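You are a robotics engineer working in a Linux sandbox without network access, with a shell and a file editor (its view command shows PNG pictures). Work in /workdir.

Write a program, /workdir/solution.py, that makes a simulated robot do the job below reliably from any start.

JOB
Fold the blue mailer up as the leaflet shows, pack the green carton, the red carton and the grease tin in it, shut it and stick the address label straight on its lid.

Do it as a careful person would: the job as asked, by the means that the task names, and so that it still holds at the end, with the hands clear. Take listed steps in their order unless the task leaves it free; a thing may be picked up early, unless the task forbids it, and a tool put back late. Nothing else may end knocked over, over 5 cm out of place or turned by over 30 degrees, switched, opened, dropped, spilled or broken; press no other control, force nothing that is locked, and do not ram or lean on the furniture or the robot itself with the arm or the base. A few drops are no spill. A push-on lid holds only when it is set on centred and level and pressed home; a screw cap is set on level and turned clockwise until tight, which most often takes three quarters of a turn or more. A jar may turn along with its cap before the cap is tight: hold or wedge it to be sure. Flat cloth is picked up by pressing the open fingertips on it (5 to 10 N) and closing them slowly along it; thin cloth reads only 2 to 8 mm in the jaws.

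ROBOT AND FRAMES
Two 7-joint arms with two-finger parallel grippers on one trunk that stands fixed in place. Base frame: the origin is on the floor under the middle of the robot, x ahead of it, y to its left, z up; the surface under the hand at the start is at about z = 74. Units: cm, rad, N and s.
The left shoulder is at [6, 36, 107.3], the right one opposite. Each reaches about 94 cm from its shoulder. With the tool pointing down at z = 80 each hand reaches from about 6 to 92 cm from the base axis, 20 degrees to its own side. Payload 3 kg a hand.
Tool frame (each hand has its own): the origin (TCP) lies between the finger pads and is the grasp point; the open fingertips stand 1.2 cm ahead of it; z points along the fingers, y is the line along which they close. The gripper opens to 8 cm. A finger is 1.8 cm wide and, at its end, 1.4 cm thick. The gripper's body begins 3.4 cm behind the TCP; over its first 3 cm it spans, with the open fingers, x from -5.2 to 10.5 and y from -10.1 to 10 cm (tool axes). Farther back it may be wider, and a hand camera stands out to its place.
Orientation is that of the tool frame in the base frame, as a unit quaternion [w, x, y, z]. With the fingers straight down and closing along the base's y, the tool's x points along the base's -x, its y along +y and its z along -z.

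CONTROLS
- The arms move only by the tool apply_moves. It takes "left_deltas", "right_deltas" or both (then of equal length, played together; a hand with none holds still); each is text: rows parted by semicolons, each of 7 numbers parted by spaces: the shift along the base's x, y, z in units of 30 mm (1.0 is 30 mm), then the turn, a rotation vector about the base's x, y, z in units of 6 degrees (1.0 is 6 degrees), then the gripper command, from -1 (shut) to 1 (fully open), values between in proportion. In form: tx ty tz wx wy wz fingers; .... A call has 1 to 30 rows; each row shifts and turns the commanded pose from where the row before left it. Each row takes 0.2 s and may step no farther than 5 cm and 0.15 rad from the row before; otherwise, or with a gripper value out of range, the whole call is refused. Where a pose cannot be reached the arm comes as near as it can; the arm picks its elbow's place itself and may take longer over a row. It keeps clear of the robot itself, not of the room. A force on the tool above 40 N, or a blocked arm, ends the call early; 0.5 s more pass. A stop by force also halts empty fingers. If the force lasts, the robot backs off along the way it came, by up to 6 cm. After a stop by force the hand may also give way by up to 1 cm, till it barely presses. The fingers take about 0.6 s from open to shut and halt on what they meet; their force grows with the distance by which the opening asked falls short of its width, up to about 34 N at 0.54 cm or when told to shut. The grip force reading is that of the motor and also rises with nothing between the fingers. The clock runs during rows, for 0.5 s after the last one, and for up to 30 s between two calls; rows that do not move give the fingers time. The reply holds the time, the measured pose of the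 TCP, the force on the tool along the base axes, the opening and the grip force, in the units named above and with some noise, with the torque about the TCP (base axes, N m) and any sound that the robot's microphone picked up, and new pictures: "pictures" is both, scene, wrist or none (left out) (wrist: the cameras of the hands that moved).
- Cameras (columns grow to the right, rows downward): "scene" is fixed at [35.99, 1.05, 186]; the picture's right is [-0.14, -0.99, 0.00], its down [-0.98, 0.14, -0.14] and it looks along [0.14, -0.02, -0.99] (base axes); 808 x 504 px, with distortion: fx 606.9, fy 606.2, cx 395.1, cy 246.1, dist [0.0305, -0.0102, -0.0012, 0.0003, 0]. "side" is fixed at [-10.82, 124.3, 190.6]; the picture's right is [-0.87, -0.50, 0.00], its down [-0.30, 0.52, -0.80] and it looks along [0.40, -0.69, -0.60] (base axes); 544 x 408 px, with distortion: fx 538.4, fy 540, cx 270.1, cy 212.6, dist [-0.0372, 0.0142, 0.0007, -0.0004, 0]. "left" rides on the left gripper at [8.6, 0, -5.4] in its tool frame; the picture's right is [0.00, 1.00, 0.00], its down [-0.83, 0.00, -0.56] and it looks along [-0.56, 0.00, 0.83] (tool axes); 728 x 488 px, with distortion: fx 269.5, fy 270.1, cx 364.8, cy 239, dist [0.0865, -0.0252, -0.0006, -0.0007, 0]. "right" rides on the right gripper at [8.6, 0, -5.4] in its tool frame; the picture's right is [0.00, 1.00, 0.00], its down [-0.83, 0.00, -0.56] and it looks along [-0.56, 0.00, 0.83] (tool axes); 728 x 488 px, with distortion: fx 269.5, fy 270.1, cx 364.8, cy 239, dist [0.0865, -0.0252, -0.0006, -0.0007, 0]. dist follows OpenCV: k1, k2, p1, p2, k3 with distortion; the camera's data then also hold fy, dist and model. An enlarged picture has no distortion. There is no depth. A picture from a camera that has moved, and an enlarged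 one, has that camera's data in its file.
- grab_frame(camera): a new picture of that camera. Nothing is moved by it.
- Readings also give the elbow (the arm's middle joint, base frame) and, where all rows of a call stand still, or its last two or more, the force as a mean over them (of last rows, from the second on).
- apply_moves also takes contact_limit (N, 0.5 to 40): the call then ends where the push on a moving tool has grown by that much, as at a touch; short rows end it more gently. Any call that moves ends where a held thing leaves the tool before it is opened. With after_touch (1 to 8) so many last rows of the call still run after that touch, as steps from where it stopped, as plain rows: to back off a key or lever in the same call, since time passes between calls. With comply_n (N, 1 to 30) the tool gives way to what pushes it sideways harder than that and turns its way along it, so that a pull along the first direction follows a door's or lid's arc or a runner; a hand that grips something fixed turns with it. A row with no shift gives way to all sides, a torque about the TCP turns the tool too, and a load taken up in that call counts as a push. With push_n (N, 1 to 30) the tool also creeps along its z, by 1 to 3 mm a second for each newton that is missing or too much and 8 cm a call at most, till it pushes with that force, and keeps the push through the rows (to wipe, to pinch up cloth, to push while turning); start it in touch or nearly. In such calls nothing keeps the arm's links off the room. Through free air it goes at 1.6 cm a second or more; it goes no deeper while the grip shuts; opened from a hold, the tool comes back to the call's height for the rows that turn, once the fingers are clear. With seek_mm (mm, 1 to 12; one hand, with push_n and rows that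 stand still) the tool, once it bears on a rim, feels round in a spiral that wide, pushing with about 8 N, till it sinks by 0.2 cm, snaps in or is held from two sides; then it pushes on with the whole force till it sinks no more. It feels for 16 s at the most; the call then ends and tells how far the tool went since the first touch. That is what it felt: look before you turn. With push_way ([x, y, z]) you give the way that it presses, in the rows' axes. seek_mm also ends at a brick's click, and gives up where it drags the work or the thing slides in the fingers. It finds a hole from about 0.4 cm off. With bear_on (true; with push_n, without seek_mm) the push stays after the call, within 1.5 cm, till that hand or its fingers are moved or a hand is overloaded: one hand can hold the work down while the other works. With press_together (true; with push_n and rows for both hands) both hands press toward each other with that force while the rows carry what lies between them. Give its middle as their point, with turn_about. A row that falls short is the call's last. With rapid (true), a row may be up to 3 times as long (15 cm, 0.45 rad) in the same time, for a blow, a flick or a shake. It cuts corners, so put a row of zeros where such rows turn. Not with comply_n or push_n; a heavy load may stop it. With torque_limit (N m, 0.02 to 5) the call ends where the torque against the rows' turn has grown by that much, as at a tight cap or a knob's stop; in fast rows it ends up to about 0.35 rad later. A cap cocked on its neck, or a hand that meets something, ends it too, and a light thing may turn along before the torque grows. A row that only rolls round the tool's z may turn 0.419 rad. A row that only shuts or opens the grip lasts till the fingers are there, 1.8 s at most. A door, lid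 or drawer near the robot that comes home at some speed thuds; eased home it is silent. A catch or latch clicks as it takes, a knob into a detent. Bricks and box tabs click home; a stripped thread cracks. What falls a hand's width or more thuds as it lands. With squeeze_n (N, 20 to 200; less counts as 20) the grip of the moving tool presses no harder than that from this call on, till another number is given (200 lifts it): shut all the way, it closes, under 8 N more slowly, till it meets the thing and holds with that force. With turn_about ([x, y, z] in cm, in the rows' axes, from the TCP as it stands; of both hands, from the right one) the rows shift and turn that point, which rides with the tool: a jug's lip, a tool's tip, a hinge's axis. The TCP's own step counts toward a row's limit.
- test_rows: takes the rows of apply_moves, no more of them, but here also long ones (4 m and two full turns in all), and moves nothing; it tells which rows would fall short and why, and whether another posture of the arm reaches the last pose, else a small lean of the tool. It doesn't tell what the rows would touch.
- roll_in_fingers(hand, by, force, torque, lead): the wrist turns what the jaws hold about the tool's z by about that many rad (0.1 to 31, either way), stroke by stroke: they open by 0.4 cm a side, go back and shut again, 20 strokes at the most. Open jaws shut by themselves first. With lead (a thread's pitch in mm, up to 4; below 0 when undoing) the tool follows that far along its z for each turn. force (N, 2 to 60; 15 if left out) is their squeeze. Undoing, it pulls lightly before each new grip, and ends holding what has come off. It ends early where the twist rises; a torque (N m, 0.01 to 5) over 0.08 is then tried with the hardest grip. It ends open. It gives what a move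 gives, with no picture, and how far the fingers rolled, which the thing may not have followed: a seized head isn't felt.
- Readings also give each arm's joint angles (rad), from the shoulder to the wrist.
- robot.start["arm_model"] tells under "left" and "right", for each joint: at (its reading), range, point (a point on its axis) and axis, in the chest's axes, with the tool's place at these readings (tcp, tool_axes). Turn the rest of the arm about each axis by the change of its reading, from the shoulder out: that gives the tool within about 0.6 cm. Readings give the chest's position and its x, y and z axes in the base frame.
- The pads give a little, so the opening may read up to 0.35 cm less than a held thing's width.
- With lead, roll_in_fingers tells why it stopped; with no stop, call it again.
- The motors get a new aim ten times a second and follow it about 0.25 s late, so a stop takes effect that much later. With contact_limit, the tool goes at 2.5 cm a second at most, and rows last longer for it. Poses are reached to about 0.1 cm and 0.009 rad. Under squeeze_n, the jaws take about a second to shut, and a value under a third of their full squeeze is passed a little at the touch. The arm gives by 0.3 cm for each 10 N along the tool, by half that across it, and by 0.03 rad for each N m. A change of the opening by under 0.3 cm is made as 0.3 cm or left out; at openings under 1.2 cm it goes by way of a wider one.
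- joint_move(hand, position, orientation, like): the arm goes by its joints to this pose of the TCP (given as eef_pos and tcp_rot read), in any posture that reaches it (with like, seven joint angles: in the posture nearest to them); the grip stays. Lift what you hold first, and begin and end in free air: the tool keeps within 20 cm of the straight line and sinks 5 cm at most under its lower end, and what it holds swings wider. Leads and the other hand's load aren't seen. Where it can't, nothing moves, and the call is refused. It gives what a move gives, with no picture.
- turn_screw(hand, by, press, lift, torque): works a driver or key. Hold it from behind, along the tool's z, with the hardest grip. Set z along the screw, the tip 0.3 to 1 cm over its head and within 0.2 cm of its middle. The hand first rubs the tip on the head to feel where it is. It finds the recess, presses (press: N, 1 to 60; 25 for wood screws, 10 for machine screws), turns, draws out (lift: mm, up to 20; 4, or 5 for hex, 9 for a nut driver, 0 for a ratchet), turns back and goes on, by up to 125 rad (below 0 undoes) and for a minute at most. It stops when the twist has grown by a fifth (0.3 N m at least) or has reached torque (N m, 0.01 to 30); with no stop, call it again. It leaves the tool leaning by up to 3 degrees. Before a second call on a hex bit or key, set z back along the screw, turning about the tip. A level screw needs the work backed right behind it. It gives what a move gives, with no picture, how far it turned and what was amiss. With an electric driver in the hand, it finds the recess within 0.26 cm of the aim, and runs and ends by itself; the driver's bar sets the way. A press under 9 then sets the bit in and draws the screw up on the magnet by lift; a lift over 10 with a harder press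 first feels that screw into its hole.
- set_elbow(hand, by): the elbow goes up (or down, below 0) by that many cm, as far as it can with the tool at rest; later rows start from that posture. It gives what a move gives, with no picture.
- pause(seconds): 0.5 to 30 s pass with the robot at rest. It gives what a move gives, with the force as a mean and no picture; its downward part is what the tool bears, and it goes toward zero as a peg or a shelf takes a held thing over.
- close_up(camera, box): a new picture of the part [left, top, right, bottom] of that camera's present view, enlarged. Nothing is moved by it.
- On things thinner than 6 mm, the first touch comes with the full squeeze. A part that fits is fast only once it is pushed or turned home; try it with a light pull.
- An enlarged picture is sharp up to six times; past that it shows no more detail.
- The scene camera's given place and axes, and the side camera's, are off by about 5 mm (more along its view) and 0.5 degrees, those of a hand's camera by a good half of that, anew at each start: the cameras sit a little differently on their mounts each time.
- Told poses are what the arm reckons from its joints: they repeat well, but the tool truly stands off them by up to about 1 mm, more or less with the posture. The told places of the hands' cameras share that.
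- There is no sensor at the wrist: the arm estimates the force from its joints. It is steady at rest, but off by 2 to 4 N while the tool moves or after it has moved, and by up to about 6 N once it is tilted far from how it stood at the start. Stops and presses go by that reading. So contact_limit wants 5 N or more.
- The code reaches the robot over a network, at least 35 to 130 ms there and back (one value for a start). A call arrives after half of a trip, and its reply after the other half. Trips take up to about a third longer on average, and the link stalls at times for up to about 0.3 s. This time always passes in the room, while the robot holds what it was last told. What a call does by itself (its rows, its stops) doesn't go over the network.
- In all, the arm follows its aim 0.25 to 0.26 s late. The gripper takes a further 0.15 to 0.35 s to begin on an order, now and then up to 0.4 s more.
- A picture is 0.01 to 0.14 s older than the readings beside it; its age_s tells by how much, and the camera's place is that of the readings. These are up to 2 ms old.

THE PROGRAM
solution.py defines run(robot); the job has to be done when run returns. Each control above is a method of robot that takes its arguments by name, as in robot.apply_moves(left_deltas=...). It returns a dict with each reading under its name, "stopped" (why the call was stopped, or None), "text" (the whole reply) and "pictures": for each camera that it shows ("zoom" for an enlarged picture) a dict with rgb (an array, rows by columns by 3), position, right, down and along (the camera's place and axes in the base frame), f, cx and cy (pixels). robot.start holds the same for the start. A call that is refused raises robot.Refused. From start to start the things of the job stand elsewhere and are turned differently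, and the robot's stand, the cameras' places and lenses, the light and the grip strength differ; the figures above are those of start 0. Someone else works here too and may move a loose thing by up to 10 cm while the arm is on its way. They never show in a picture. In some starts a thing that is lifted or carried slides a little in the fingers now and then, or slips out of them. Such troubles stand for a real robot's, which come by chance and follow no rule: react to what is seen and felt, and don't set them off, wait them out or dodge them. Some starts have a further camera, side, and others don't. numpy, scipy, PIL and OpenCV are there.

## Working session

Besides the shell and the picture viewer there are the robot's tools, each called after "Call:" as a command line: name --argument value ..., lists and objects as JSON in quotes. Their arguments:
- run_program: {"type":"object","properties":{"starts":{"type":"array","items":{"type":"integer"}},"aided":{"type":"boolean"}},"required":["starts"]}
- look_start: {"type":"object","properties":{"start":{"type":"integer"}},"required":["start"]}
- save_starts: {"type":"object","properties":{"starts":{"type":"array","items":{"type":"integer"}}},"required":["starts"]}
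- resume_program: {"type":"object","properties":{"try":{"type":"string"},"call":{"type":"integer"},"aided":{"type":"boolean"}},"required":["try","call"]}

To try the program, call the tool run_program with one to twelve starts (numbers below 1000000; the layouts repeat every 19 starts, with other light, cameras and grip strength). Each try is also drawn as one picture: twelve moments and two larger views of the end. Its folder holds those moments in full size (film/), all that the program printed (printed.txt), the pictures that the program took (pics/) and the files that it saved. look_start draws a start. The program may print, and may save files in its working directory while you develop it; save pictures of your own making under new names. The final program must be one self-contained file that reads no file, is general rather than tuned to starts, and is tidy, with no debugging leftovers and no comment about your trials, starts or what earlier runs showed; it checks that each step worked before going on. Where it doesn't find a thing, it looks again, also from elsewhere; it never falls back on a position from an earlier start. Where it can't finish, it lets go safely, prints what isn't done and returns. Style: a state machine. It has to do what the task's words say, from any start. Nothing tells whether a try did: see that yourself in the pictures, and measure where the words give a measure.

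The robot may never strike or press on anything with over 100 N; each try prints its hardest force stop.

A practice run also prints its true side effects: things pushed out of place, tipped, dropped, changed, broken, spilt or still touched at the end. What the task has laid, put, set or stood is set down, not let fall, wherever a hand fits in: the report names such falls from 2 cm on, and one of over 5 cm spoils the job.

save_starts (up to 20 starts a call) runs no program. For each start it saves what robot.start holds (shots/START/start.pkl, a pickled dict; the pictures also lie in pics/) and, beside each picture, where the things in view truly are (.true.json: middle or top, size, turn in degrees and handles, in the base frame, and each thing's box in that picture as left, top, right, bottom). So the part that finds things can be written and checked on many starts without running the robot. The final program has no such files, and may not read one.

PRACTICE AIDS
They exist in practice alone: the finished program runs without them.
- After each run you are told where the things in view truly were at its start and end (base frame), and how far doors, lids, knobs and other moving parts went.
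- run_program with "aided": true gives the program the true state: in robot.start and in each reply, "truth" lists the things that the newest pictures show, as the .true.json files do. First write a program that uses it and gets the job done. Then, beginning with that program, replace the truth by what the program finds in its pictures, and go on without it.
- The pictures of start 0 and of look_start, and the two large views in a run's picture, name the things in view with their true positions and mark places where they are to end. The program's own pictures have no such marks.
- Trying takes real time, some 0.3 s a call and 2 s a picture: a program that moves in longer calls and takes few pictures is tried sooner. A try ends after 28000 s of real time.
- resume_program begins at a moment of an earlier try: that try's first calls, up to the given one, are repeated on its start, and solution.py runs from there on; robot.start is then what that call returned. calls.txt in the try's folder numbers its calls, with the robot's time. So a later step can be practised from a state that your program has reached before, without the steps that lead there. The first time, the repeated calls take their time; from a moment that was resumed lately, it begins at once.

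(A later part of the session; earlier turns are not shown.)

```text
truly, parts that move: blue mailer right back ear turns from 90 (shut) to 0 (open) degrees: 0 at the start, -1.2 to 145.8 on the way, 89.5 at the end; blue mailer right outer wall turns from 90 (shut) to 0 (open) degrees: -0 at the start, -0 to 90.4 on the way, 89.7 at the end; blue mailer right wall top turns from 90 (shut) to 0 (open) degrees: 0 at the start, 0 to 98 on the way, 81.6 at the end; blue mailer right inner wall turns from 90 (shut) to 0 (open) degrees: 0 at the start, 0 to 110.3 on the way, 97.7 at the end; blue mailer right lid wing turns from 90 (shut) to 0 (open) degrees: 0 at the start, 0 to 158.1 on the way, 91.5 at the end; blue mailer back wall turns from 90 (shut) to 0 (open) degrees: -0 at the start, -0 to 91.1 on the way, 91 at the end; blue mailer right front ear turns from 90 (shut) to 0 (open) degrees: -0 at the start, -25.1 to 132.1 on the way, 89.5 at the end; blue mailer lid turns from 90 (shut) to 0 (open) degrees: -0 at the start, -2.1 to 91.5 on the way, 91.5 at the end

start 88: the program ran to its end; ended at 708 s after 378 calls; force stops 1, the hardest at 40 N; side effects: none; picture: runs/135_start88/film.png
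truly, at the start (base frame, cm): blue mailer middle [55.1, -4.8, 74.1], turned -95.0 degrees; green carton middle [49.8, 25.7, 75.6], turned 96.0 degrees; blue mailer inside top [55.5, -4.8, 74.3], turned -95.0 degrees; red carton middle [57.5, 26.5, 75.6], turned 96.0 degrees; grease tin middle [65.1, 27.2, 75.6], turned 96.0 degrees; address label middle [56.4, -44.8, 81.5], turned -79.0 degrees; order board middle [57.7, 26.5, 74.4], turned 96.0 degrees; orange towel middle [74.8, 46.0, 75.9], its own corners [[71.8, 41.2, 74.3], [66.2, 49.6, 74.3], [69.7, 50.9, 78.0], [87.1, 37.5, 74.3]], 36% lying open; blue mailer left inner wall middle [56.9, 16.0, 74.1], turned to 0.0 degrees (shut 90.0, open 0.0); blue mailer right outer wall middle [53.9, -18.0, 74.1], turned to -0.0 degrees (shut 90.0, open 0.0); blue mailer right front ear middle [45.1, -16.0, 74.1], turned to -0.0 degrees (shut 90.0, open 0.0); blue mailer left wall top middle [56.6, 12.3, 74.1], turned to 0.0 degrees (shut 90.0, open 0.0); blue mailer right wall top middle [53.6, -21.8, 74.1], turned to 0.0 degrees (shut 90.0, open 0.0); blue mailer front wall middle [46.0, -4.0, 74.1], turned to 0.0 degrees (shut 90.0, open 0.0); blue mailer right inner wall middle [53.3, -25.5, 74.1], turned to 0.0 degrees (shut 90.0, open 0.0); blue mailer right back ear middle [63.0, -17.5, 74.1], turned to 0.0 degrees (shut 90.0, open 0.0)
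truly, at the end (base frame, cm): blue mailer middle [56.2, -2.8, 74.1], turned -89.0 degrees; green carton middle [56.7, -5.7, 75.1], turned -179.0 degrees; blue mailer inside top [56.6, -2.8, 74.3], turned -89.0 degrees; red carton middle [56.7, 0.4, 75.1], turned -178.0 degrees; grease tin middle [55.7, -2.7, 76.7], turned -84.0 degrees; address label middle [56.4, -4.7, 81.0], turned -86.0 degrees; label feeder middle [60.6, -44.0, 77.7], turned -79.0 degrees; order board middle [57.7, 26.5, 74.4], turned 96.0 degrees; orange towel middle [74.8, 46.0, 75.9], its own corners [[71.8, 41.2, 74.3], [66.2, 49.6, 74.3], [69.7, 50.9, 78.0], [87.1, 37.5, 74.3]], 36% lying open; blue mailer right wall top middle [56.5, -12.3, 81.1], turned to 81.9 degrees (shut 90.0, open 0.0); blue mailer right outer wall middle [56.5, -12.6, 77.6], turned to 89.7 degrees (shut 90.0, open 0.0); blue mailer right inner wall middle [56.4, -11.9, 77.8], turned to 97.4 degrees (shut 90.0, open 0.0); blue mailer right lid wing middle [56.6, -11.3, 78.3], turned to 93.6 degrees (shut 90.0, open 0.0); blue mailer right back ear middle [59.5, -12.2, 77.4], turned to 89.5 degrees (shut 90.0, open 0.0); blue mailer right front ear middle [53.3, -12.4, 77.5], turned to 89.5 degrees (shut 90.0, open 0.0); blue mailer left wall top middle [56.0, 6.7, 81.1], turned to 81.8 degrees (shut 90.0, open 0.0)
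truly, parts that move: blue mailer left inner wall turns from 90 (shut) to 0 (open) degrees: 0 at the start, 0 to 109.4 on the way, 97.5 at the end; blue mailer right outer wall turns from 90 (shut) to 0 (open) degrees: -0 at the start, -0 to 90.4 on the way, 89.7 at the end; blue mailer right front ear turns from 90 (shut) to 0 (open) degrees: -0 at the start, -27.9 to 134 on the way, 89.5 at the end; blue mailer left wall top turns from 90 (shut) to 0 (open) degrees: 0 at the start, -0.5 to 98 on the way, 81.8 at the end; blue mailer right wall top turns from 90 (shut) to 0 (open) degrees: 0 at the start, 0 to 98.7 on the way, 81.9 at the end; blue mailer front wall turns from 90 (shut) to 0 (open) degrees: 0 at the start, 0 to 146.8 on the way, 89.4 at the end; blue mailer right inner wall turns from 90 (shut) to 0 (open) degrees: 0 at the start, 0 to 109.8 on the way, 97.4 at the end; blue mailer right back ear turns from 90 (shut) to 0 (open) degrees: 0 at the start, -1.3 to 145.1 on the way, 89.5 at the end
side_wall: stopped in row 1 (left hand): the force on the tool passed its limit at 40 N (the readings are from after the stop); the commanded pose is now the measured one

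start 89: the program ran to its end; ended at 849 s after 461 calls; force stops 1, the hardest at 40 N; side effects: none; picture: runs/135_start89/film.png
truly, at the start (base frame, cm): blue mailer middle [52.3, -2.0, 74.1], turned -116.0 degrees; green carton middle [54.5, 28.8, 75.6], turned 83.0 degrees; blue mailer inside top [52.7, -2.2, 74.3], turned -116.0 degrees; red carton middle [62.3, 27.9, 75.6], turned 83.0 degrees; grease tin middle [69.8, 27.0, 75.6], turned 83.0 degrees; address label middle [54.0, -44.9, 81.5], turned -76.0 degrees; blue mailer right back ear middle [55.2, -16.7, 74.1], turned to 0.0 degrees (shut 90.0, open 0.0); blue mailer back wall middle [60.5, -6.0, 74.1], turned to -0.0 degrees (shut 90.0, open 0.0); blue mailer right lid wing middle [63.7, -20.0, 74.1], turned to 0.0 degrees (shut 90.0, open 0.0); order board middle [62.5, 27.8, 74.4], turned 83.0 degrees; blue mailer left inner wall middle [61.3, 16.7, 74.1], turned to 0.0 degrees (shut 90.0, open 0.0); blue mailer lid middle [68.6, -9.8, 74.1], turned to -0.0 degrees (shut 90.0, open 0.0); blue mailer left wall top middle [59.7, 13.4, 74.1], turned to 0.0 degrees (shut 90.0, open 0.0); blue mailer left front ear middle [49.4, 12.7, 74.1], turned to -0.0 degrees (shut 90.0, open 0.0); blue mailer right outer wall middle [46.5, -14.0, 74.1], turned to -0.0 degrees (shut 90.0, open 0.0); blue mailer left outer wall middle [58.1, 10.0, 74.1], turned to -0.0 degrees (shut 90.0, open 0.0)
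truly, at the end (base frame, cm): blue mailer middle [56.5, -0.4, 74.1], turned -89.0 degrees; green carton middle [57.2, -3.3, 75.1], turned -179.0 degrees; blue mailer inside top [56.9, -0.4, 74.3], turned -89.0 degrees; red carton middle [57.2, 2.7, 75.1], turned -179.0 degrees; grease tin middle [56.3, -0.4, 76.7], turned -93.0 degrees; address label middle [56.7, -2.5, 81.0], turned -89.0 degrees; label feeder middle [58.2, -43.8, 77.7], turned -76.0 degrees; order board middle [62.5, 27.8, 74.4], turned 83.0 degrees; orange towel middle [74.7, 46.0, 75.9], its own corners [[71.8, 41.2, 74.3], [66.1, 49.6, 74.3], [69.7, 50.9, 78.0], [87.1, 37.6, 74.3]], 36% lying open; blue mailer right wall top middle [56.6, -10.0, 81.1], turned to 82.6 degrees (shut 90.0, open 0.0); blue mailer left wall top middle [56.4, 9.1, 81.1], turned to 80.1 degrees (shut 90.0, open 0.0); blue mailer right outer wall middle [56.6, -10.3, 77.6], turned to 89.6 degrees (shut 90.0, open 0.0); blue mailer right lid wing middle [56.8, -9.0, 78.3], turned to 92.4 degrees (shut 90.0, open 0.0); blue mailer right inner wall middle [56.6, -9.6, 77.7], turned to 96.8 degrees (shut 90.0, open 0.0); blue mailer right back ear middle [59.7, -9.9, 77.4], turned to 89.5 degrees (shut 90.0, open 0.0); blue mailer right front ear middle [53.5, -10.0, 77.5], turned to 89.5 degrees (shut 90.0, open 0.0)
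truly, parts that move: blue mailer right back ear turns from 90 (shut) to 0 (open) degrees: 0 at the start, -1.2 to 144.6 on the way, 89.5 at the end; blue mailer back wall turns from 90 (shut) to 0 (open) degrees: -0 at the start, -0 to 91.1 on the way, 90.9 at the end; blue mailer right lid wing turns from 90 (shut) to 0 (open) degrees: 0 at the start, 0 to 158.3 on the way, 92.4 at the end; blue mailer left inner wall turns from 90 (shut) to 0 (open) degrees: 0 at the start, 0 to 110.4 on the way, 99.3 at the end; blue mailer lid turns from 90 (shut) to 0 (open) degrees: -0 at the start, -2.5 to 91.5 on the way, 91.5 at the end; blue mailer left wall top turns from 90 (shut) to 0 (open) degrees: 0 at the start, -0.5 to 89 on the way, 80.1 at the end; blue mailer left front ear turns from 90 (shut) to 0 (open) degrees: -0 at the start, -25.4 to 127.5 on the way, 89.5 at the end; blue mailer right outer wall turns from 90 (shut) to 0 (open) degrees: -0 at the start, -0 to 90.4 on the way, 89.6 at the end
back_wall: the mailer has slipped out of the left hand
side_wall: stopped in row 3 (left hand): the force on the tool passed its limit at 40 N (the readings are from after the stop); the commanded pose is now the measured one
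place: the green carton has slipped out of the left hand

start 90: the program ran to its end; ended at 756 s after 413 calls; force stops 0; side effects: none; picture: runs/135_start90/film.png
truly, at the start (base frame, cm): blue mailer middle [51.8, -2.1, 74.1], turned -97.0 degrees; green carton middle [53.8, 49.3, 75.6], turned -32.0 degrees; blue mailer inside top [52.2, -2.1, 74.3], turned -97.0 degrees; red carton middle [49.6, 42.7, 75.6], turned -32.0 degrees; grease tin middle [45.6, 36.3, 75.6], turned -32.0 degrees; address label middle [59.1, -28.8, 81.5], turned -100.0 degrees; blue mailer front wall middle [42.8, -1.0, 74.1], turned to 0.0 degrees (shut 90.0, open 0.0); blue mailer right front ear middle [41.5, -13.0, 74.1], turned to -0.0 degrees (shut 90.0, open 0.0); blue mailer right outer wall middle [50.3, -15.3, 74.1], turned to -0.0 degrees (shut 90.0, open 0.0); blue mailer back wall middle [60.9, -3.1, 74.1], turned to -0.0 degrees (shut 90.0, open 0.0); blue mailer right wall top middle [49.9, -19.0, 74.1], turned to 0.0 degrees (shut 90.0, open 0.0); blue mailer right back ear middle [59.3, -15.0, 74.1], turned to 0.0 degrees (shut 90.0, open 0.0); blue mailer left front ear middle [44.3, 10.9, 74.1], turned to -0.0 degrees (shut 90.0, open 0.0); blue mailer left outer wall middle [53.3, 11.2, 74.1], turned to -0.0 degrees (shut 90.0, open 0.0); order board middle [49.5, 42.6, 74.4], turned -32.0 degrees; blue mailer right inner wall middle [49.4, -22.7, 74.1], turned to 0.0 degrees (shut 90.0, open 0.0)
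truly, at the end (base frame, cm): blue mailer middle [57.1, 0.2, 74.1], turned -90.0 degrees; green carton middle [57.7, -2.5, 75.1], turned -1.0 degrees; blue mailer inside top [57.5, 0.2, 74.3], turned -90.0 degrees; red carton middle [57.9, 3.3, 75.1], turned -1.0 degrees; grease tin middle [56.9, 0.3, 76.7], turned 147.0 degrees; address label middle [57.3, -1.9, 81.0], turned -90.0 degrees; label feeder middle [63.3, -29.5, 77.7], turned -100.0 degrees; order board middle [49.5, 42.6, 74.4], turned -32.0 degrees; teal swim shirt middle [73.7, -52.9, 77.2], its own corners (two of the hem, then the upper outer ends) [[81.6, -52.4, 74.1], [74.4, -53.3, 74.1], [68.8, -43.1, 74.1], [79.2, -60.6, 74.1]], the middle of its top edge [65.3, -50.7, 74.5], 21% lying open; blue mailer left wall top middle [57.1, 9.8, 81.1], turned to 90.2 degrees (shut 90.0, open 0.0); blue mailer right wall top middle [57.0, -9.3, 81.1], turned to 85.6 degrees (shut 90.0, open 0.0); orange towel middle [69.7, 61.0, 75.9], its own corners [[66.8, 56.2, 74.3], [61.1, 64.6, 74.3], [64.7, 65.9, 78.0], [82.1, 52.6, 74.3]], 36% lying open; blue mailer left outer wall middle [57.1, 10.1, 77.6], turned to 89.6 degrees (shut 90.0, open 0.0); blue mailer right outer wall middle [57.0, -9.6, 77.6], turned to 89.6 degrees (shut 90.0, open 0.0); blue mailer left back ear middle [60.2, 9.7, 77.4], turned to 89.5 degrees (shut 90.0, open 0.0); blue mailer left lid wing middle [57.3, 8.8, 78.3], turned to 93.9 degrees (shut 90.0, open 0.0)
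truly, parts that move: blue mailer front wall turns from 90 (shut) to 0 (open) degrees: 0 at the start, 0 to 147.1 on the way, 89.4 at the end; blue mailer right front ear turns from 90 (shut) to 0 (open) degrees: -0 at the start, -27.9 to 131.4 on the way, 89.5 at the end; blue mailer right outer wall turns from 90 (shut) to 0 (open) degrees: -0 at the start, -0 to 90.4 on the way, 89.6 at the end; blue mailer back wall turns from 90 (shut) to 0 (open) degrees: -0 at the start, -0 to 91.1 on the way, 90.9 at the end; blue mailer right wall top turns from 90 (shut) to 0 (open) degrees: 0 at the start, 0 to 98 on the way, 85.6 at the end; blue mailer right back ear turns from 90 (shut) to 0 (open) degrees: 0 at the start, -1.2 to 143.1 on the way, 89.5 at the end; blue mailer left front ear turns from 90 (shut) to 0 (open) degrees: -0 at the start, -27.9 to 130.4 on the way, 89.5 at the end; blue mailer left outer wall turns from 90 (shut) to 0 (open) degrees: -0 at the start, -0 to 90.4 on the way, 89.6 at the end

start 91: the program ran to its end; ended at 744 s after 398 calls; force stops 0; side effects: none; picture: runs/135_start91/film.png
truly, at the start (base frame, cm): blue mailer middle [58.1, -3.0, 74.1], turned -80.0 degrees; green carton middle [55.6, 26.7, 75.6], turned 177.0 degrees; blue mailer inside top [58.5, -2.9, 74.3], turned -80.0 degrees; red carton middle [56.0, 34.5, 75.6], turned 177.0 degrees; grease tin middle [56.4, 42.1, 75.6], turned 177.0 degrees; address label middle [64.0, -36.3, 81.5], turned -88.0 degrees; blue mailer right back ear middle [69.0, -13.2, 74.1], turned to 0.0 degrees (shut 90.0, open 0.0); order board middle [56.0, 34.7, 74.4], turned 177.0 degrees; blue mailer right outer wall middle [60.4, -16.1, 74.1], turned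 to -0.0 degrees (shut 90.0, open 0.0); blue mailer right wall top middle [61.1, -19.8, 74.1], turned to 0.0 degrees (shut 90.0, open 0.0); blue mailer right inner wall middle [61.7, -23.5, 74.1], turned to 0.0 degrees (shut 90.0, open 0.0); blue mailer right lid wing middle [77.8, -10.9, 74.1], turned to 0.0 degrees (shut 90.0, open 0.0); blue mailer left inner wall middle [54.5, 17.5, 74.1], turned to 0.0 degrees (shut 90.0, open 0.0); blue mailer back wall middle [67.1, -1.4, 74.1], turned to -0.0 degrees (shut 90.0, open 0.0); label feeder middle [68.3, -36.1, 77.7], turned -88.0 degrees; blue mailer left wall top middle [55.2, 13.9, 74.1], turned to 0.0 degrees (shut 90.0, open 0.0)
truly, at the end (base frame, cm): blue mailer middle [57.0, -0.4, 74.1], turned -90.0 degrees; green carton middle [57.5, -3.4, 75.1], turned 179.0 degrees; blue mailer inside top [57.4, -0.4, 74.3], turned -90.0 degrees; red carton middle [57.6, 2.4, 75.1], turned -180.0 degrees; grease tin middle [56.9, -0.5, 76.7], turned -3.0 degrees; address label middle [57.1, -2.6, 81.0], turned -90.0 degrees; label feeder middle [68.3, -36.1, 77.7], turned -88.0 degrees; order board middle [56.0, 34.7, 74.4], turned 177.0 degrees; orange towel middle [74.8, 51.0, 75.9], its own corners [[71.8, 46.2, 74.3], [66.2, 54.6, 74.3], [69.7, 55.9, 78.0], [87.1, 42.5, 74.3]], 36% lying open; blue mailer right wall top middle [56.9, -10.0, 81.0], turned to 92.0 degrees (shut 90.0, open 0.0); blue mailer left wall top middle [57.0, 9.1, 81.1], turned to 85.9 degrees (shut 90.0, open 0.0); blue mailer right outer wall middle [56.9, -10.3, 77.6], turned to 89.6 degrees (shut 90.0, open 0.0); blue mailer right lid wing middle [57.1, -9.0, 78.3], turned to 92.6 degrees (shut 90.0, open 0.0); blue mailer right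 back ear middle [60.0, -10.0, 77.4], turned to 89.5 degrees (shut 90.0, open 0.0); blue mailer right inner wall middle [56.9, -9.6, 77.6], turned to 87.4 degrees (shut 90.0, open 0.0); blue mailer left outer wall middle [57.0, 9.4, 77.6], turned to 89.6 degrees (shut 90.0, open 0.0)
truly, parts that move: blue mailer right back ear turns from 90 (shut) to 0 (open) degrees: 0 at the start, -1.2 to 143.3 on the way, 89.5 at the end; blue mailer right outer wall turns from 90 (shut) to 0 (open) degrees: -0 at the start, -0 to 90.4 on the way, 89.6 at the end; blue mailer right wall top turns from 90 (shut) to 0 (open) degrees: 0 at the start, 0 to 97.8 on the way, 92 at the end; blue mailer right inner wall turns from 90 (shut) to 0 (open) degrees: 0 at the start, 0 to 105.8 on the way, 87.4 at the end; blue mailer right lid wing turns from 90 (shut) to 0 (open) degrees: 0 at the start, 0 to 159.1 on the way, 92.6 at the end; blue mailer left inner wall turns from 90 (shut) to 0 (open) degrees: 0 at the start, 0 to 107.4 on the way, 93.4 at the end; blue mailer back wall turns from 90 (shut) to 0 (open) degrees: -0 at the start, -0 to 91.1 on the way, 90.9 at the end; blue mailer left wall top turns from 90 (shut) to 0 (open) degrees: 0 at the start, -0.6 to 91.8 on the way, 85.9 at the end
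place: the green carton has slipped out of the left hand

start 92: the program ran to its end; ended at 820 s after 471 calls; force stops 0; side effects: none; picture: runs/135_start92/film.png
truly, at the start (base frame, cm): blue mailer middle [47.3, 5.6, 74.1], turned -108.0 degrees; green carton middle [65.5, 34.0, 75.6], turned -110.0 degrees; blue mailer inside top [47.7, 5.4, 74.3], turned -108.0 degrees; red carton middle [58.2, 36.7, 75.6], turned -110.0 degrees; grease tin middle [51.1, 39.4, 75.6], turned -110.0 degrees; address label middle [53.1, -34.6, 81.5], turned -90.0 degrees; blue mailer right back ear middle [52.1, -8.6, 74.1], turned to 0.0 degrees (shut 90.0, open 0.0); blue mailer right outer wall middle [43.2, -7.1, 74.1], turned to -0.0 degrees (shut 90.0, open 0.0); blue mailer right wall top middle [42.0, -10.7, 74.1], turned to 0.0 degrees (shut 90.0, open 0.0); blue mailer back wall middle [56.0, 2.7, 74.1], turned to -0.0 degrees (shut 90.0, open 0.0); blue mailer right inner wall middle [40.9, -14.2, 74.1], turned to 0.0 degrees (shut 90.0, open 0.0); blue mailer right front ear middle [35.1, -3.1, 74.1], turned to -0.0 degrees (shut 90.0, open 0.0); blue mailer right lid wing middle [61.0, -10.7, 74.1], turned to 0.0 degrees (shut 90.0, open 0.0); blue mailer front wall middle [38.7, 8.4, 74.1], turned to 0.0 degrees (shut 90.0, open 0.0); blue mailer lid middle [64.5, 0.0, 74.1], turned to -0.0 degrees (shut 90.0, open 0.0); blue mailer left back ear middle [59.6, 14.2, 74.1], turned to 0.0 degrees (shut 90.0, open 0.0)
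truly, at the end (base frame, cm): blue mailer middle [56.3, 0.4, 74.1], turned -89.0 degrees; green carton middle [57.2, -2.8, 75.1], turned -179.0 degrees; blue mailer inside top [56.7, 0.4, 74.3], turned -89.0 degrees; red carton middle [57.1, 3.2, 75.1], turned -179.0 degrees; grease tin middle [56.1, 0.4, 76.7], turned 138.0 degrees; address label middle [56.4, -1.5, 81.0], turned -88.0 degrees; label feeder middle [57.4, -34.6, 77.7], turned -90.0 degrees; order board middle [58.0, 36.8, 74.4], turned -110.0 degrees; orange towel middle [69.7, 56.0, 75.9], its own corners [[66.8, 51.2, 74.3], [61.1, 59.6, 74.3], [64.7, 60.9, 78.0], [82.1, 47.6, 74.3]], 36% lying open; blue mailer left wall top middle [56.1, 9.9, 81.1], turned to 81.2 degrees (shut 90.0, open 0.0); blue mailer right wall top middle [56.5, -9.1, 81.1], turned to 81.9 degrees (shut 90.0, open 0.0); teal swim shirt middle [73.7, -57.9, 77.2], its own corners (two of the hem, then the upper outer ends) [[81.6, -57.4, 74.1], [74.4, -58.3, 74.1], [68.8, -48.1, 74.1], [79.2, -65.6, 74.1]], the middle of its top edge [65.3, -55.7, 74.5], 21% lying open; blue mailer left outer wall middle [56.0, 10.2, 77.6], turned to 89.7 degrees (shut 90.0, open 0.0); blue mailer left back ear middle [59.1, 10.0, 77.4], turned to 89.5 degrees (shut 90.0, open 0.0); blue mailer left inner wall middle [56.1, 9.5, 77.8], turned to 98.1 degrees (shut 90.0, open 0.0); blue mailer right outer wall middle [56.5, -9.5, 77.6], turned to 89.7 degrees (shut 90.0, open 0.0)
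truly, parts that move: blue mailer right back ear turns from 90 (shut) to 0 (open) degrees: 0 at the start, -1.2 to 141.7 on the way, 89.5 at the end; blue mailer right outer wall turns from 90 (shut) to 0 (open) degrees: -0 at the start, -0 to 90.4 on the way, 89.7 at the end; blue mailer right wall top turns from 90 (shut) to 0 (open) degrees: 0 at the start, 0 to 98 on the way, 81.9 at the end; blue mailer back wall turns from 90 (shut) to 0 (open) degrees: -0 at the start, -0 to 91.1 on the way, 90.9 at the end; blue mailer right inner wall turns from 90 (shut) to 0 (open) degrees: 0 at the start, 0 to 112.3 on the way, 97.4 at the end; blue mailer right front ear turns from 90 (shut) to 0 (open) degrees: -0 at the start, -21 to 136.7 on the way, 89.5 at the end; blue mailer right lid wing turns from 90 (shut) to 0 (open) degrees: 0 at the start, 0 to 157.1 on the way, 89.9 at the end; blue mailer front wall turns from 90 (shut) to 0 (open) degrees: 0 at the start, 0 to 144.1 on the way, 89.4 at the end
back_wall: the mailer has slipped out of the left hand
place: the grease tin has slipped out of the left hand
pick: the grease tin has slipped out of the left hand
place: the grease tin has slipped out of the left hand

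start 93: the program ran to its end; ended at 649 s after 454 calls; force stops 1, the hardest at 40 N; side effects: none; picture: runs/135_start93/film.png
truly, at the start (base frame, cm): blue mailer middle [46.3, 6.4, 74.1], turned -72.0 degrees; green carton middle [61.0, 40.8, 75.6], turned -96.0 degrees; blue mailer inside top [46.6, 6.5, 74.3], turned -72.0 degrees; red carton middle [53.3, 41.6, 75.6], turned -96.0 degrees; grease tin middle [45.7, 42.4, 75.6], turned -96.0 degrees; address label middle [50.1, -26.1, 81.5], turned -121.0 degrees; order board middle [53.1, 41.6, 74.4], turned -96.0 degrees; blue mailer right front ear middle [41.3, -7.8, 74.1], turned to -0.0 degrees (shut 90.0, open 0.0); blue mailer front wall middle [37.6, 3.6, 74.1], turned to 0.0 degrees (shut 90.0, open 0.0); blue mailer right outer wall middle [50.3, -6.3, 74.1], turned to -0.0 degrees (shut 90.0, open 0.0); blue mailer right wall top middle [51.4, -9.9, 74.1], turned to 0.0 degrees (shut 90.0, open 0.0); blue mailer right inner wall middle [52.5, -13.5, 74.1], turned to 0.0 degrees (shut 90.0, open 0.0); blue mailer right back ear middle [58.4, -2.4, 74.1], turned to 0.0 degrees (shut 90.0, open 0.0); blue mailer left inner wall middle [40.0, 26.2, 74.1], turned to 0.0 degrees (shut 90.0, open 0.0); blue mailer back wall middle [54.9, 9.1, 74.1], turned to -0.0 degrees (shut 90.0, open 0.0); orange towel middle [69.8, 61.0, 75.9], its own corners [[66.8, 56.2, 74.3], [61.2, 64.6, 74.3], [64.7, 65.9, 78.0], [82.1, 52.5, 74.3]], 36% lying open
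truly, at the end (base frame, cm): blue mailer middle [57.0, 2.4, 74.1], turned -90.0 degrees; green carton middle [60.0, 38.7, 75.6], turned -84.0 degrees; blue mailer inside top [57.4, 2.4, 74.3], turned -90.0 degrees; red carton middle [52.8, 41.7, 75.6], turned -97.0 degrees; grease tin middle [45.7, 42.4, 75.6], turned -96.0 degrees; address label middle [50.1, -26.1, 81.5], turned -121.0 degrees; label feeder middle [53.8, -28.3, 77.7], turned -121.0 degrees; blue mailer left lid wing middle [62.7, 13.7, 86.5], turned to 0.1 degrees (shut 90.0, open 0.0); order board middle [53.1, 41.6, 74.4], turned -96.0 degrees; blue mailer right lid wing middle [62.7, -8.9, 86.5], turned to 1.1 degrees (shut 90.0, open 0.0); blue mailer left wall top middle [56.9, 11.9, 81.1], turned to 88.6 degrees (shut 90.0, open 0.0); teal swim shirt middle [73.7, -52.9, 77.2], its own corners (two of the hem, then the upper outer ends) [[81.6, -52.5, 74.1], [74.4, -53.3, 74.1], [68.8, -43.1, 74.1], [79.2, -60.6, 74.1]], the middle of its top edge [65.3, -50.7, 74.5], 21% lying open; blue mailer tuck flap middle [62.8, 2.4, 95.1], turned to 1.0 degrees (shut 90.0, open 0.0); blue mailer left outer wall middle [56.9, 12.2, 77.6], turned to 89.6 degrees (shut 90.0, open 0.0); blue mailer left back ear middle [60.1, 11.9, 77.5], turned to 89.5 degrees (shut 90.0, open 0.0); blue mailer left inner wall middle [56.9, 11.5, 77.7], turned to 90.8 degrees (shut 90.0, open 0.0)
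truly, parts that move: blue mailer right front ear turns from 90 (shut) to 0 (open) degrees: -0 at the start, -27.7 to 134.8 on the way, 89.5 at the end; blue mailer front wall turns from 90 (shut) to 0 (open) degrees: 0 at the start, 0 to 146.5 on the way, 90 at the end; blue mailer right outer wall turns from 90 (shut) to 0 (open) degrees: -0 at the start, -0 to 90.4 on the way, 89.6 at the end; blue mailer right wall top turns from 90 (shut) to 0 (open) degrees: 0 at the start, 0 to 93.2 on the way, 85.2 at the end; blue mailer right inner wall turns from 90 (shut) to 0 (open) degrees: 0 at the start, 0 to 111.3 on the way, 94.2 at the end; blue mailer right back ear turns from 90 (shut) to 0 (open) degrees: 0 at the start, -1.2 to 143.7 on the way, 89.5 at the end; blue mailer left inner wall turns from 90 (shut) to 0 (open) degrees: 0 at the start, 0 to 108.9 on the way, 90.8 at the end; blue mailer back wall turns from 90 (shut) to 0 (open) degrees: -0 at the start, -0 to 90.2 on the way, 89.4 at the end
place: the green carton has slipped out of the left hand
pick: the fingers do not get down beside the green carton
pick: the fingers do not get down beside the green carton
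pick: the fingers do not get down beside the green carton
pick: the fingers do not get down beside the green carton
pick: the fingers do not get down beside the green carton
pick: the fingers do not get down beside the green carton
pick: the fingers do not get down beside the green carton
pick: the fingers do not get down beside the green carton
pick: the fingers do not get down beside the green carton
pick: the fingers do not get down beside the green carton
pick: the fingers do not get down beside the green carton
pick: the fingers do not get down beside the green carton
pick: the fingers do not get down beside the green carton
pick: the fingers do not get down beside the green carton
Not done: pack the green carton, pack the red carton, pack the grease tin, shut the lid, stick the label

start 94: the program ran to its end; ended at 737 s after 394 calls; force stops 0; side effects: none; picture: runs/135_start94/film.png
truly, at the start (base frame, cm): blue mailer middle [51.8, -6.2, 74.1], turned -64.0 degrees; green carton middle [65.1, 27.5, 75.6], turned -91.0 degrees; blue mailer inside top [52.2, -6.0, 74.3], turned -64.0 degrees; red carton middle [57.3, 27.6, 75.6], turned -91.0 degrees; grease tin middle [49.7, 27.7, 75.6], turned -91.0 degrees; address label middle [58.6, -43.3, 81.5], turned -100.0 degrees; order board middle [57.1, 27.6, 74.4], turned -91.0 degrees; blue mailer right back ear middle [65.1, -13.1, 74.1], turned to 0.0 degrees (shut 90.0, open 0.0); blue mailer right wall top middle [59.2, -21.6, 74.1], turned to 0.0 degrees (shut 90.0, open 0.0); blue mailer right outer wall middle [57.5, -18.2, 74.1], turned to -0.0 degrees (shut 90.0, open 0.0); blue mailer right inner wall middle [60.8, -24.9, 74.1], turned to 0.0 degrees (shut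 90.0, open 0.0); blue mailer right lid wing middle [72.9, -8.5, 74.1], turned to 0.0 degrees (shut 90.0, open 0.0); blue mailer left lid wing middle [63.2, 11.8, 74.1], turned to 0.0 degrees (shut 90.0, open 0.0); blue mailer back wall middle [60.0, -2.2, 74.1], turned to -0.0 degrees (shut 90.0, open 0.0); blue mailer right front ear middle [48.9, -20.9, 74.1], turned to -0.0 degrees (shut 90.0, open 0.0); blue mailer left back ear middle [54.7, 8.5, 74.1], turned to 0.0 degrees (shut 90.0, open 0.0)
truly, at the end (base frame, cm): blue mailer middle [56.3, -1.0, 74.1], turned -90.0 degrees; green carton middle [56.9, -3.9, 75.1], turned 0.0 degrees; blue mailer inside top [56.7, -1.0, 74.3], turned -90.0 degrees; red carton middle [57.2, 2.1, 75.1], turned -1.0 degrees; grease tin middle [56.4, -0.8, 76.7], turned 89.0 degrees; address label middle [56.7, -2.9, 81.0], turned -91.0 degrees; label feeder middle [62.8, -44.0, 77.7], turned -100.0 degrees; order board middle [57.1, 27.6, 74.4], turned -91.0 degrees; orange towel middle [74.8, 46.0, 75.9], its own corners [[71.8, 41.2, 74.3], [66.2, 49.6, 74.3], [69.7, 50.9, 78.0], [87.1, 37.5, 74.3]], 36% lying open; blue mailer right wall top middle [56.3, -10.5, 81.1], turned to 81.5 degrees (shut 90.0, open 0.0); blue mailer left wall top middle [56.3, 8.5, 81.1], turned to 81.9 degrees (shut 90.0, open 0.0); blue mailer right outer wall middle [56.3, -10.8, 77.6], turned to 89.7 degrees (shut 90.0, open 0.0); blue mailer right back ear middle [59.3, -10.5, 77.4], turned to 89.5 degrees (shut 90.0, open 0.0); blue mailer right inner wall middle [56.3, -10.1, 77.8], turned to 97.8 degrees (shut 90.0, open 0.0); blue mailer right lid wing middle [56.4, -9.5, 78.3], turned to 93.5 degrees (shut 90.0, open 0.0); blue mailer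 right front ear middle [53.1, -10.5, 77.5], turned to 89.5 degrees (shut 90.0, open 0.0)
truly, parts that move: blue mailer right back ear turns from 90 (shut) to 0 (open) degrees: 0 at the start, -1.2 to 146.4 on the way, 89.5 at the end; blue mailer right wall top turns from 90 (shut) to 0 (open) degrees: 0 at the start, 0 to 92.8 on the way, 81.5 at the end; blue mailer right outer wall turns from 90 (shut) to 0 (open) degrees: -0 at the start, -0 to 90.3 on the way, 89.7 at the end; blue mailer right inner wall turns from 90 (shut) to 0 (open) degrees: 0 at the start, 0 to 106 on the way, 97.8 at the end; blue mailer right lid wing turns from 90 (shut) to 0 (open) degrees: 0 at the start, 0 to 159.4 on the way, 93.5 at the end; blue mailer left lid wing turns from 90 (shut) to 0 (open) degrees: 0 at the start, 0 to 158.2 on the way, 93.4 at the end; blue mailer back wall turns from 90 (shut) to 0 (open) degrees: -0 at the start, -0 to 91.1 on the way, 90.9 at the end; blue mailer right front ear turns from 90 (shut) to 0 (open) degrees: -0 at the start, -24.8 to 133.6 on the way, 89.5 at the end
side_wall: stopped in row 1 (right hand): the arm was blocked (forearm on the other arm); the commanded pose is now the measured one

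start 95: the program ran to its end; ended at 727 s after 393 calls; force stops 0; side effects: none; picture: runs/135_start95/film.png
truly, at the start (base frame, cm): blue mailer middle [46.0, 2.8, 74.1], turned -73.0 degrees; green carton middle [63.1, 35.1, 75.6], turned -100.0 degrees; blue mailer inside top [46.3, 2.9, 74.3], turned -73.0 degrees; red carton middle [55.4, 36.4, 75.6], turned -100.0 degrees; grease tin middle [47.9, 37.7, 75.6], turned -100.0 degrees; address label middle [48.1, -36.6, 81.5], turned -85.0 degrees; order board middle [55.2, 36.5, 74.4], turned -100.0 degrees; blue mailer left inner wall middle [39.8, 22.6, 74.1], turned to 0.0 degrees (shut 90.0, open 0.0); blue mailer left wall top middle [40.9, 19.1, 74.1], turned to 0.0 degrees (shut 90.0, open 0.0); blue mailer right back ear middle [58.1, -6.0, 74.1], turned to 0.0 degrees (shut 90.0, open 0.0); blue mailer right wall top middle [51.1, -13.6, 74.1], turned to 0.0 degrees (shut 90.0, open 0.0); blue mailer right inner wall middle [52.2, -17.1, 74.1], turned to 0.0 degrees (shut 90.0, open 0.0); blue mailer left back ear middle [50.9, 16.9, 74.1], turned to 0.0 degrees (shut 90.0, open 0.0); blue mailer right outer wall middle [49.9, -9.9, 74.1], turned to -0.0 degrees (shut 90.0, open 0.0); blue mailer left outer wall middle [42.0, 15.4, 74.1], turned to -0.0 degrees (shut 90.0, open 0.0); blue mailer right lid wing middle [66.5, -2.6, 74.1], turned to 0.0 degrees (shut 90.0, open 0.0)
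truly, at the end (base frame, cm): blue mailer middle [56.8, 0.0, 74.1], turned -90.0 degrees; green carton middle [57.6, -2.9, 75.1], turned -1.0 degrees; red carton middle [57.7, 3.1, 75.1], turned 0.0 degrees; grease tin middle [56.7, 0.0, 76.7], turned 80.0 degrees; address label middle [57.0, -1.9, 81.0], turned -91.0 degrees; label feeder middle [52.4, -36.2, 77.7], turned -85.0 degrees; order board middle [55.2, 36.5, 74.4], turned -100.0 degrees; orange towel middle [64.7, 56.0, 75.9], its own corners [[61.8, 51.2, 74.3], [56.1, 59.6, 74.3], [59.7, 60.9, 78.0], [77.1, 47.6, 74.3]], 36% lying open; teal swim shirt middle [68.7, -57.9, 77.2], its own corners (two of the hem, then the upper outer ends) [[76.6, -57.4, 74.1], [69.4, -58.3, 74.1], [63.8, -48.1, 74.1], [74.2, -65.6, 74.1]], the middle of its top edge [60.3, -55.7, 74.5], 21% lying open; blue mailer left wall top middle [56.9, 9.5, 81.1], turned to 82.0 degrees (shut 90.0, open 0.0); blue mailer right wall top middle [56.8, -9.5, 81.1], turned to 82.3 degrees (shut 90.0, open 0.0); blue mailer left outer wall middle [56.9, 9.9, 77.6], turned to 89.7 degrees (shut 90.0, open 0.0); blue mailer right outer wall middle [56.8, -9.8, 77.6], turned to 89.6 degrees (shut 90.0, open 0.0); blue mailer left inner wall middle [56.9, 9.2, 77.7], turned to 97.3 degrees (shut 90.0, open 0.0); blue mailer left back ear middle [60.0, 9.5, 77.4], turned to 89.5 degrees (shut 90.0, open 0.0); blue mailer left lid wing middle [57.1, 8.6, 78.3], turned to 93.9 degrees (shut 90.0, open 0.0)
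truly, parts that move: blue mailer left inner wall turns from 90 (shut) to 0 (open) degrees: 0 at the start, 0 to 109.6 on the way, 97.3 at the end; blue mailer left wall top turns from 90 (shut) to 0 (open) degrees: 0 at the start, -0.5 to 98.1 on the way, 82 at the end; blue mailer right back ear turns from 90 (shut) to 0 (open) degrees: 0 at the start, -1.2 to 143.9 on the way, 89.5 at the end; blue mailer right wall top turns from 90 (shut) to 0 (open) degrees: 0 at the start, 0 to 98.9 on the way, 82.3 at the end; blue mailer right inner wall turns from 90 (shut) to 0 (open) degrees: 0 at the start, 0 to 106.4 on the way, 97.1 at the end; blue mailer left back ear turns from 90 (shut) to 0 (open) degrees: 0 at the start, -2.8 to 140.2 on the way, 89.5 at the end; blue mailer right outer wall turns from 90 (shut) to 0 (open) degrees: -0 at the start, -0 to 90.3 on the way, 89.6 at the end; blue mailer left outer wall turns from 90 (shut) to 0 (open) degrees: -0 at the start, -0 to 90.4 on the way, 89.7 at the end

start 96: the program ran to its end; ended at 741 s after 389 calls; force stops 0; side effects: none; picture: runs/135_start96/film.png
truly, at the start (base frame, cm): blue mailer middle [43.3, -1.0, 74.1], turned -92.0 degrees; green carton middle [49.1, 29.9, 75.6], turned -87.0 degrees; blue mailer inside top [43.7, -1.0, 74.3], turned -92.0 degrees; red carton middle [41.3, 29.6, 75.6], turned -87.0 degrees; grease tin middle [33.7, 29.2, 75.6], turned -87.0 degrees; address label middle [39.4, -39.8, 81.5], turned -73.0 degrees; order board middle [41.1, 29.6, 74.4], turned -87.0 degrees; blue mailer left inner wall middle [44.2, 19.8, 74.1], turned to 0.0 degrees (shut 90.0, open 0.0); blue mailer left wall top middle [44.0, 16.0, 74.1], turned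 to 0.0 degrees (shut 90.0, open 0.0); blue mailer left outer wall middle [43.9, 12.3, 74.1], turned to -0.0 degrees (shut 90.0, open 0.0); blue mailer left back ear middle [52.8, 10.6, 74.1], turned to 0.0 degrees (shut 90.0, open 0.0); blue mailer left lid wing middle [61.8, 9.5, 74.1], turned to 0.0 degrees (shut 90.0, open 0.0); orange towel middle [59.7, 51.0, 75.9], its own corners [[56.8, 46.2, 74.3], [51.1, 54.6, 74.3], [54.7, 55.9, 78.0], [72.1, 42.6, 74.3]], 36% lying open; blue mailer left front ear middle [34.9, 11.3, 74.1], turned to -0.0 degrees (shut 90.0, open 0.0); blue mailer right lid wing middle [60.9, -13.0, 74.1], turned to 0.0 degrees (shut 90.0, open 0.0); blue mailer right back ear middle [51.8, -13.4, 74.1], turned to 0.0 degrees (shut 90.0, open 0.0)
truly, at the end (base frame, cm): blue mailer middle [56.1, 0.0, 74.1], turned -90.0 degrees; green carton middle [56.7, -3.1, 75.1], turned 0.0 degrees; blue mailer inside top [56.5, 0.0, 74.3], turned -90.0 degrees; red carton middle [56.7, 2.9, 75.1], turned 0.0 degrees; grease tin middle [55.9, -0.1, 76.7], turned 92.0 degrees; address label middle [56.4, -2.0, 81.0], turned -89.0 degrees; label feeder middle [43.5, -38.6, 77.7], turned -73.0 degrees; orange towel middle [59.7, 51.0, 75.9], its own corners [[56.8, 46.2, 74.3], [51.1, 54.6, 74.3], [54.7, 55.9, 78.0], [72.1, 42.6, 74.3]], 36% lying open; order board middle [41.1, 29.6, 74.4], turned -87.0 degrees; blue mailer left wall top middle [56.0, 9.5, 81.0], turned to 92.3 degrees (shut 90.0, open 0.0); blue mailer right wall top middle [56.1, -9.5, 81.0], turned to 91.7 degrees (shut 90.0, open 0.0); teal swim shirt middle [63.7, -62.9, 77.2], its own corners (two of the hem, then the upper outer ends) [[71.6, -62.4, 74.1], [64.4, -63.3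, 74.1], [58.8, -53.1, 74.1], [69.2, -70.6, 74.1]], the middle of its top edge [55.3, -60.7, 74.5], 21% lying open; blue mailer left outer wall middle [56.0, 9.9, 77.6], turned to 89.6 degrees (shut 90.0, open 0.0); blue mailer right outer wall middle [56.1, -9.8, 77.6], turned to 89.6 degrees (shut 90.0, open 0.0); blue mailer left back ear middle [59.1, 9.5, 77.4], turned to 89.5 degrees (shut 90.0, open 0.0); blue mailer right back ear middle [59.2, -9.5, 77.4], turned to 89.5 degrees (shut 90.0, open 0.0)
truly, parts that move: blue mailer left inner wall turns from 90 (shut) to 0 (open) degrees: 0 at the start, 0 to 105.8 on the way, 86.9 at the end; blue mailer left wall top turns from 90 (shut) to 0 (open) degrees: 0 at the start, -0.5 to 98.2 on the way, 92.3 at the end; blue mailer left outer wall turns from 90 (shut) to 0 (open) degrees: -0 at the start, -0 to 90.4 on the way, 89.6 at the end; blue mailer left back ear turns from 90 (shut) to 0 (open) degrees: 0 at the start, -2.9 to 140.5 on the way, 89.5 at the end; blue mailer left lid wing turns from 90 (shut) to 0 (open) degrees: 0 at the start, 0 to 159.7 on the way, 94.4 at the end; blue mailer left front ear turns from 90 (shut) to 0 (open) degrees: -0 at the start, -27.3 to 132.6 on the way, 89.5 at the end; blue mailer right lid wing turns from 90 (shut) to 0 (open) degrees: 0 at the start, 0 to 159 on the way, 91.8 at the end; blue mailer right back ear turns from 90 (shut) to 0 (open) degrees: 0 at the start, -1.2 to 144.6 on the way, 89.5 at the end
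```

```bash
cd /workdir && grep -n "def pick" -A112 dev/f/60_job.py | cut -d- -f2- ; ls runs/135_start93/pics | grep png | sed -n 100,135p | tr '\n' ' '
```

```text
362:    def pick(self):
        """Takes up the next of the goods, unless it lies in the mailer."""
        name = self.next_good()
        if not name:
            return 'wing'
        self.expect('lid')
        good = self.eyes.seek(GOODS[name], self.places[name])
        if good:
            self.places[name] = good.spot()
        inside = self.is_at_mailer(self.places[name])
        if not inside and self.move_box(self.bench.room_for(self.places[name]), 2.5):
            return 'pick'
        if good and good.stands() and self.topple(name, good, inside):
            return 'pick'
        if inside:
            self.tick_off(f'pack the {name}')
            return 'pick'
        if not good:
            raise Trouble(f'the {name} is not seen')
        pose = self.hover_over(name, good)
        self.arms.move({'left': [pose.shifted(dz=6), pose.shifted(dz=2.5)]})
        if self.arms.touch_down('left', pose, 0.4, 10) > 0.5:
            raise Trouble(f'the fingers do not get down beside the {name}')
        self.arms.move({'left': [pose, pose.using(4.3, 5)]})
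        self.arms.confirm_hold('left', name, 4.55, 5.3)
        self.arms.move({'left': [pose.shifted(dz=2, jaws=4.3, rows=3), pose.shifted(dz=9, jaws=4.3)]})
        return 'place'

    def topple(self, name, good, inside):
        """Lays down a carton that has fallen on its edge, by a fingertip on its top; tells if it did stand."""
        def on_top(thing):
            return tips_at((*thing.top[:2], TABLE + thing.height - 0.3), tool(180, 15 * inside), 0)

        self.arms.move({'left': [on_top(good).shifted(-4, 0, 14)]}, **FAST)
        good = self.eyes.find(GOODS[name], good.spot(), ['left'])
        stood = bool(good and good.stands())
        if stood:
            way = rot_z(good.yaw)[:, 1]
            way *= np.sign(way @ (self.mailer.origin - good.top)) * (1 if inside else -1)
            self.arms.move({'left': [on_top(good).shifted(dz=7), on_top(good).shifted(dz=2.2)]})
            stood = self.arms.touch_down('left', on_top(good), 0.1, 5) > 0.01
            end = self.arms.aim['left'].shifted(*(0.55 * good.height * way), rows=10)
            self.arms.move({'left': [end, end.shifted(dz=3), end.shifted(-4, 0, 14)]})
        self.stand_back()
        return stood

    def hover_over(self, name, good):
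        """Comes down over the thing till it is twice seen in the same place, and gives the pose to grip it in."""
        slot, yaw = SLOTS[name], -20.0
        for height in (14, 6, 6, 6, 6, None):
            top = vec(*good.top[:2], self.bench.height_at(good.top) + GOOD_HEIGHT)
            if name == 'grease tin':                            # leaning away, the hand reaches nearer
                self.lean = np.interp(top[0], (27, 42), (18, 0))
                R = tool(0, self.lean)
            else:
                self.lean, yaw = 0.0, wrap(good.yaw, np.clip(yaw - 90, -130, -95), 180)
                R = rot_z(yaw) @ DOWN
            pose = tips_at(top - rise(slot.depth) + R[:, 0] * slot.off_centre, R, 6.2)
            if height is None:
                break
            if height == 6 and np.linalg.norm((pose.shifted(dz=6).p - self.arms.aim['left'].p)) < 0.6:
                return pose
            self.arms.move({'left': [pose.shifted(dz=height)]}, **FAST)
            good = self.eyes.find(GOODS[name], top, ['left'])
            if not good or good.stands() or self.is_at_mailer(good.top):
                break
            self.places[name] = good.top
        raise Trouble(f'the {name} does not stay in sight and in place')

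    def place(self):
        """Lays the cartons side by side on the floor, and the tin on them."""
        if 'left' not in self.arms.held:
            return 'pick'
        name = self.arms.held['left'].name
        slot = SLOTS[name]
        low = tips_at((-slot.u, slot.v - slot.off_centre, 2.6 + 2.5 * sin(self.lean)), tool(-90, self.lean), 4.3)
        try:
            frame = self.approach(-1, [low.shifted(22 + slot.u, -7, 7.4), low.shifted(16 + slot.u, -1.5, 7.4),
                                       low.shifted(dz=7.4)])
            self.go(frame, [low.shifted(dz=7.4), low.shifted(dz=4.5)])
        finally:                                                # from here on it is sought under the hand
            self.places[name] = vec(*self.arms.tips('left')[:2], TABLE + 2.2)
        self.arms.touch_down('left', frame.place(low), 0.3, 10)
        self.go(frame, frame.take(self.arms.aim['left']).using(5.6, 4))
        self.go(frame, [low.shifted(dz=4.5, jaws=5.6, rows=4), low.shifted(dz=6.4, jaws=5.6),
                        low.shifted(0, -6, 11, jaws=5.6), low.shifted(20 + slot.u, -9, 14, jaws=5.6)])
        self.stand_back()
        return 'pick'

    # -------- states: the lid

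    def wing(self):
        """Folds a wing of the lid so far that it springs back to just inside the side wall."""
        side = next((side for side in (1, -1) if self.folds[END[side] + ' wing'] < 86), None)
        if not side:
            return 'crease_tuck'
        if self.move_box(self.bench.place_for('packing', 1), 6):
            return 'wing'
        name = END[side] + ' wing'
        self.expect('lid', **{name: 93.0})
        frame, _, leave = self.anchor(side)
        now = self.folds[name] - 8 * (self.folds[name] > 20)
        start, last = on_wing(now, 3, gap=1), on_wing(80)
        self.go(frame, [start.shifted(7, 0, 8, rows=1), start.shifted(4, 0, 2, rows=1), start], step=4)
        self.go(frame, [on_wing(angle) for angle in (0, 10, 20, 30, 45, 60, 75, 90, 105, 120, 140, 150, 160)
                        if angle >= now - 5])
        self.arms.wait(8)
        self.go(frame, [on_wing(135), on_wing(110), last, last.shifted(4, -2, 8, R=tool(-90))])
        self.go(frame, aid=leave)
        self.stand_back()
        return 'wing'

    def crease_tuck(self):
281_left.png 282_right.png 284_zoom.png 285_left.png 287_zoom.png 288_left.png 297_zoom.png 298_left.png 299_right.png 300_zoom.png 301_left.png 302_right.png 304_zoom.png 305_left.png 307_zoom.png 308_left.png 317_zoom.png 318_left.png 319_right.png 320_zoom.png 321_left.png 322_right.png 324_zoom.png 325_left.png 327_zoom.png 328_left.png 336_zoom.png 337_left.png 338_right.png 339_zoom.png 340_left.png 341_right.png 343_zoom.png 344_left.png 346_zoom.png 347_left.png 
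```

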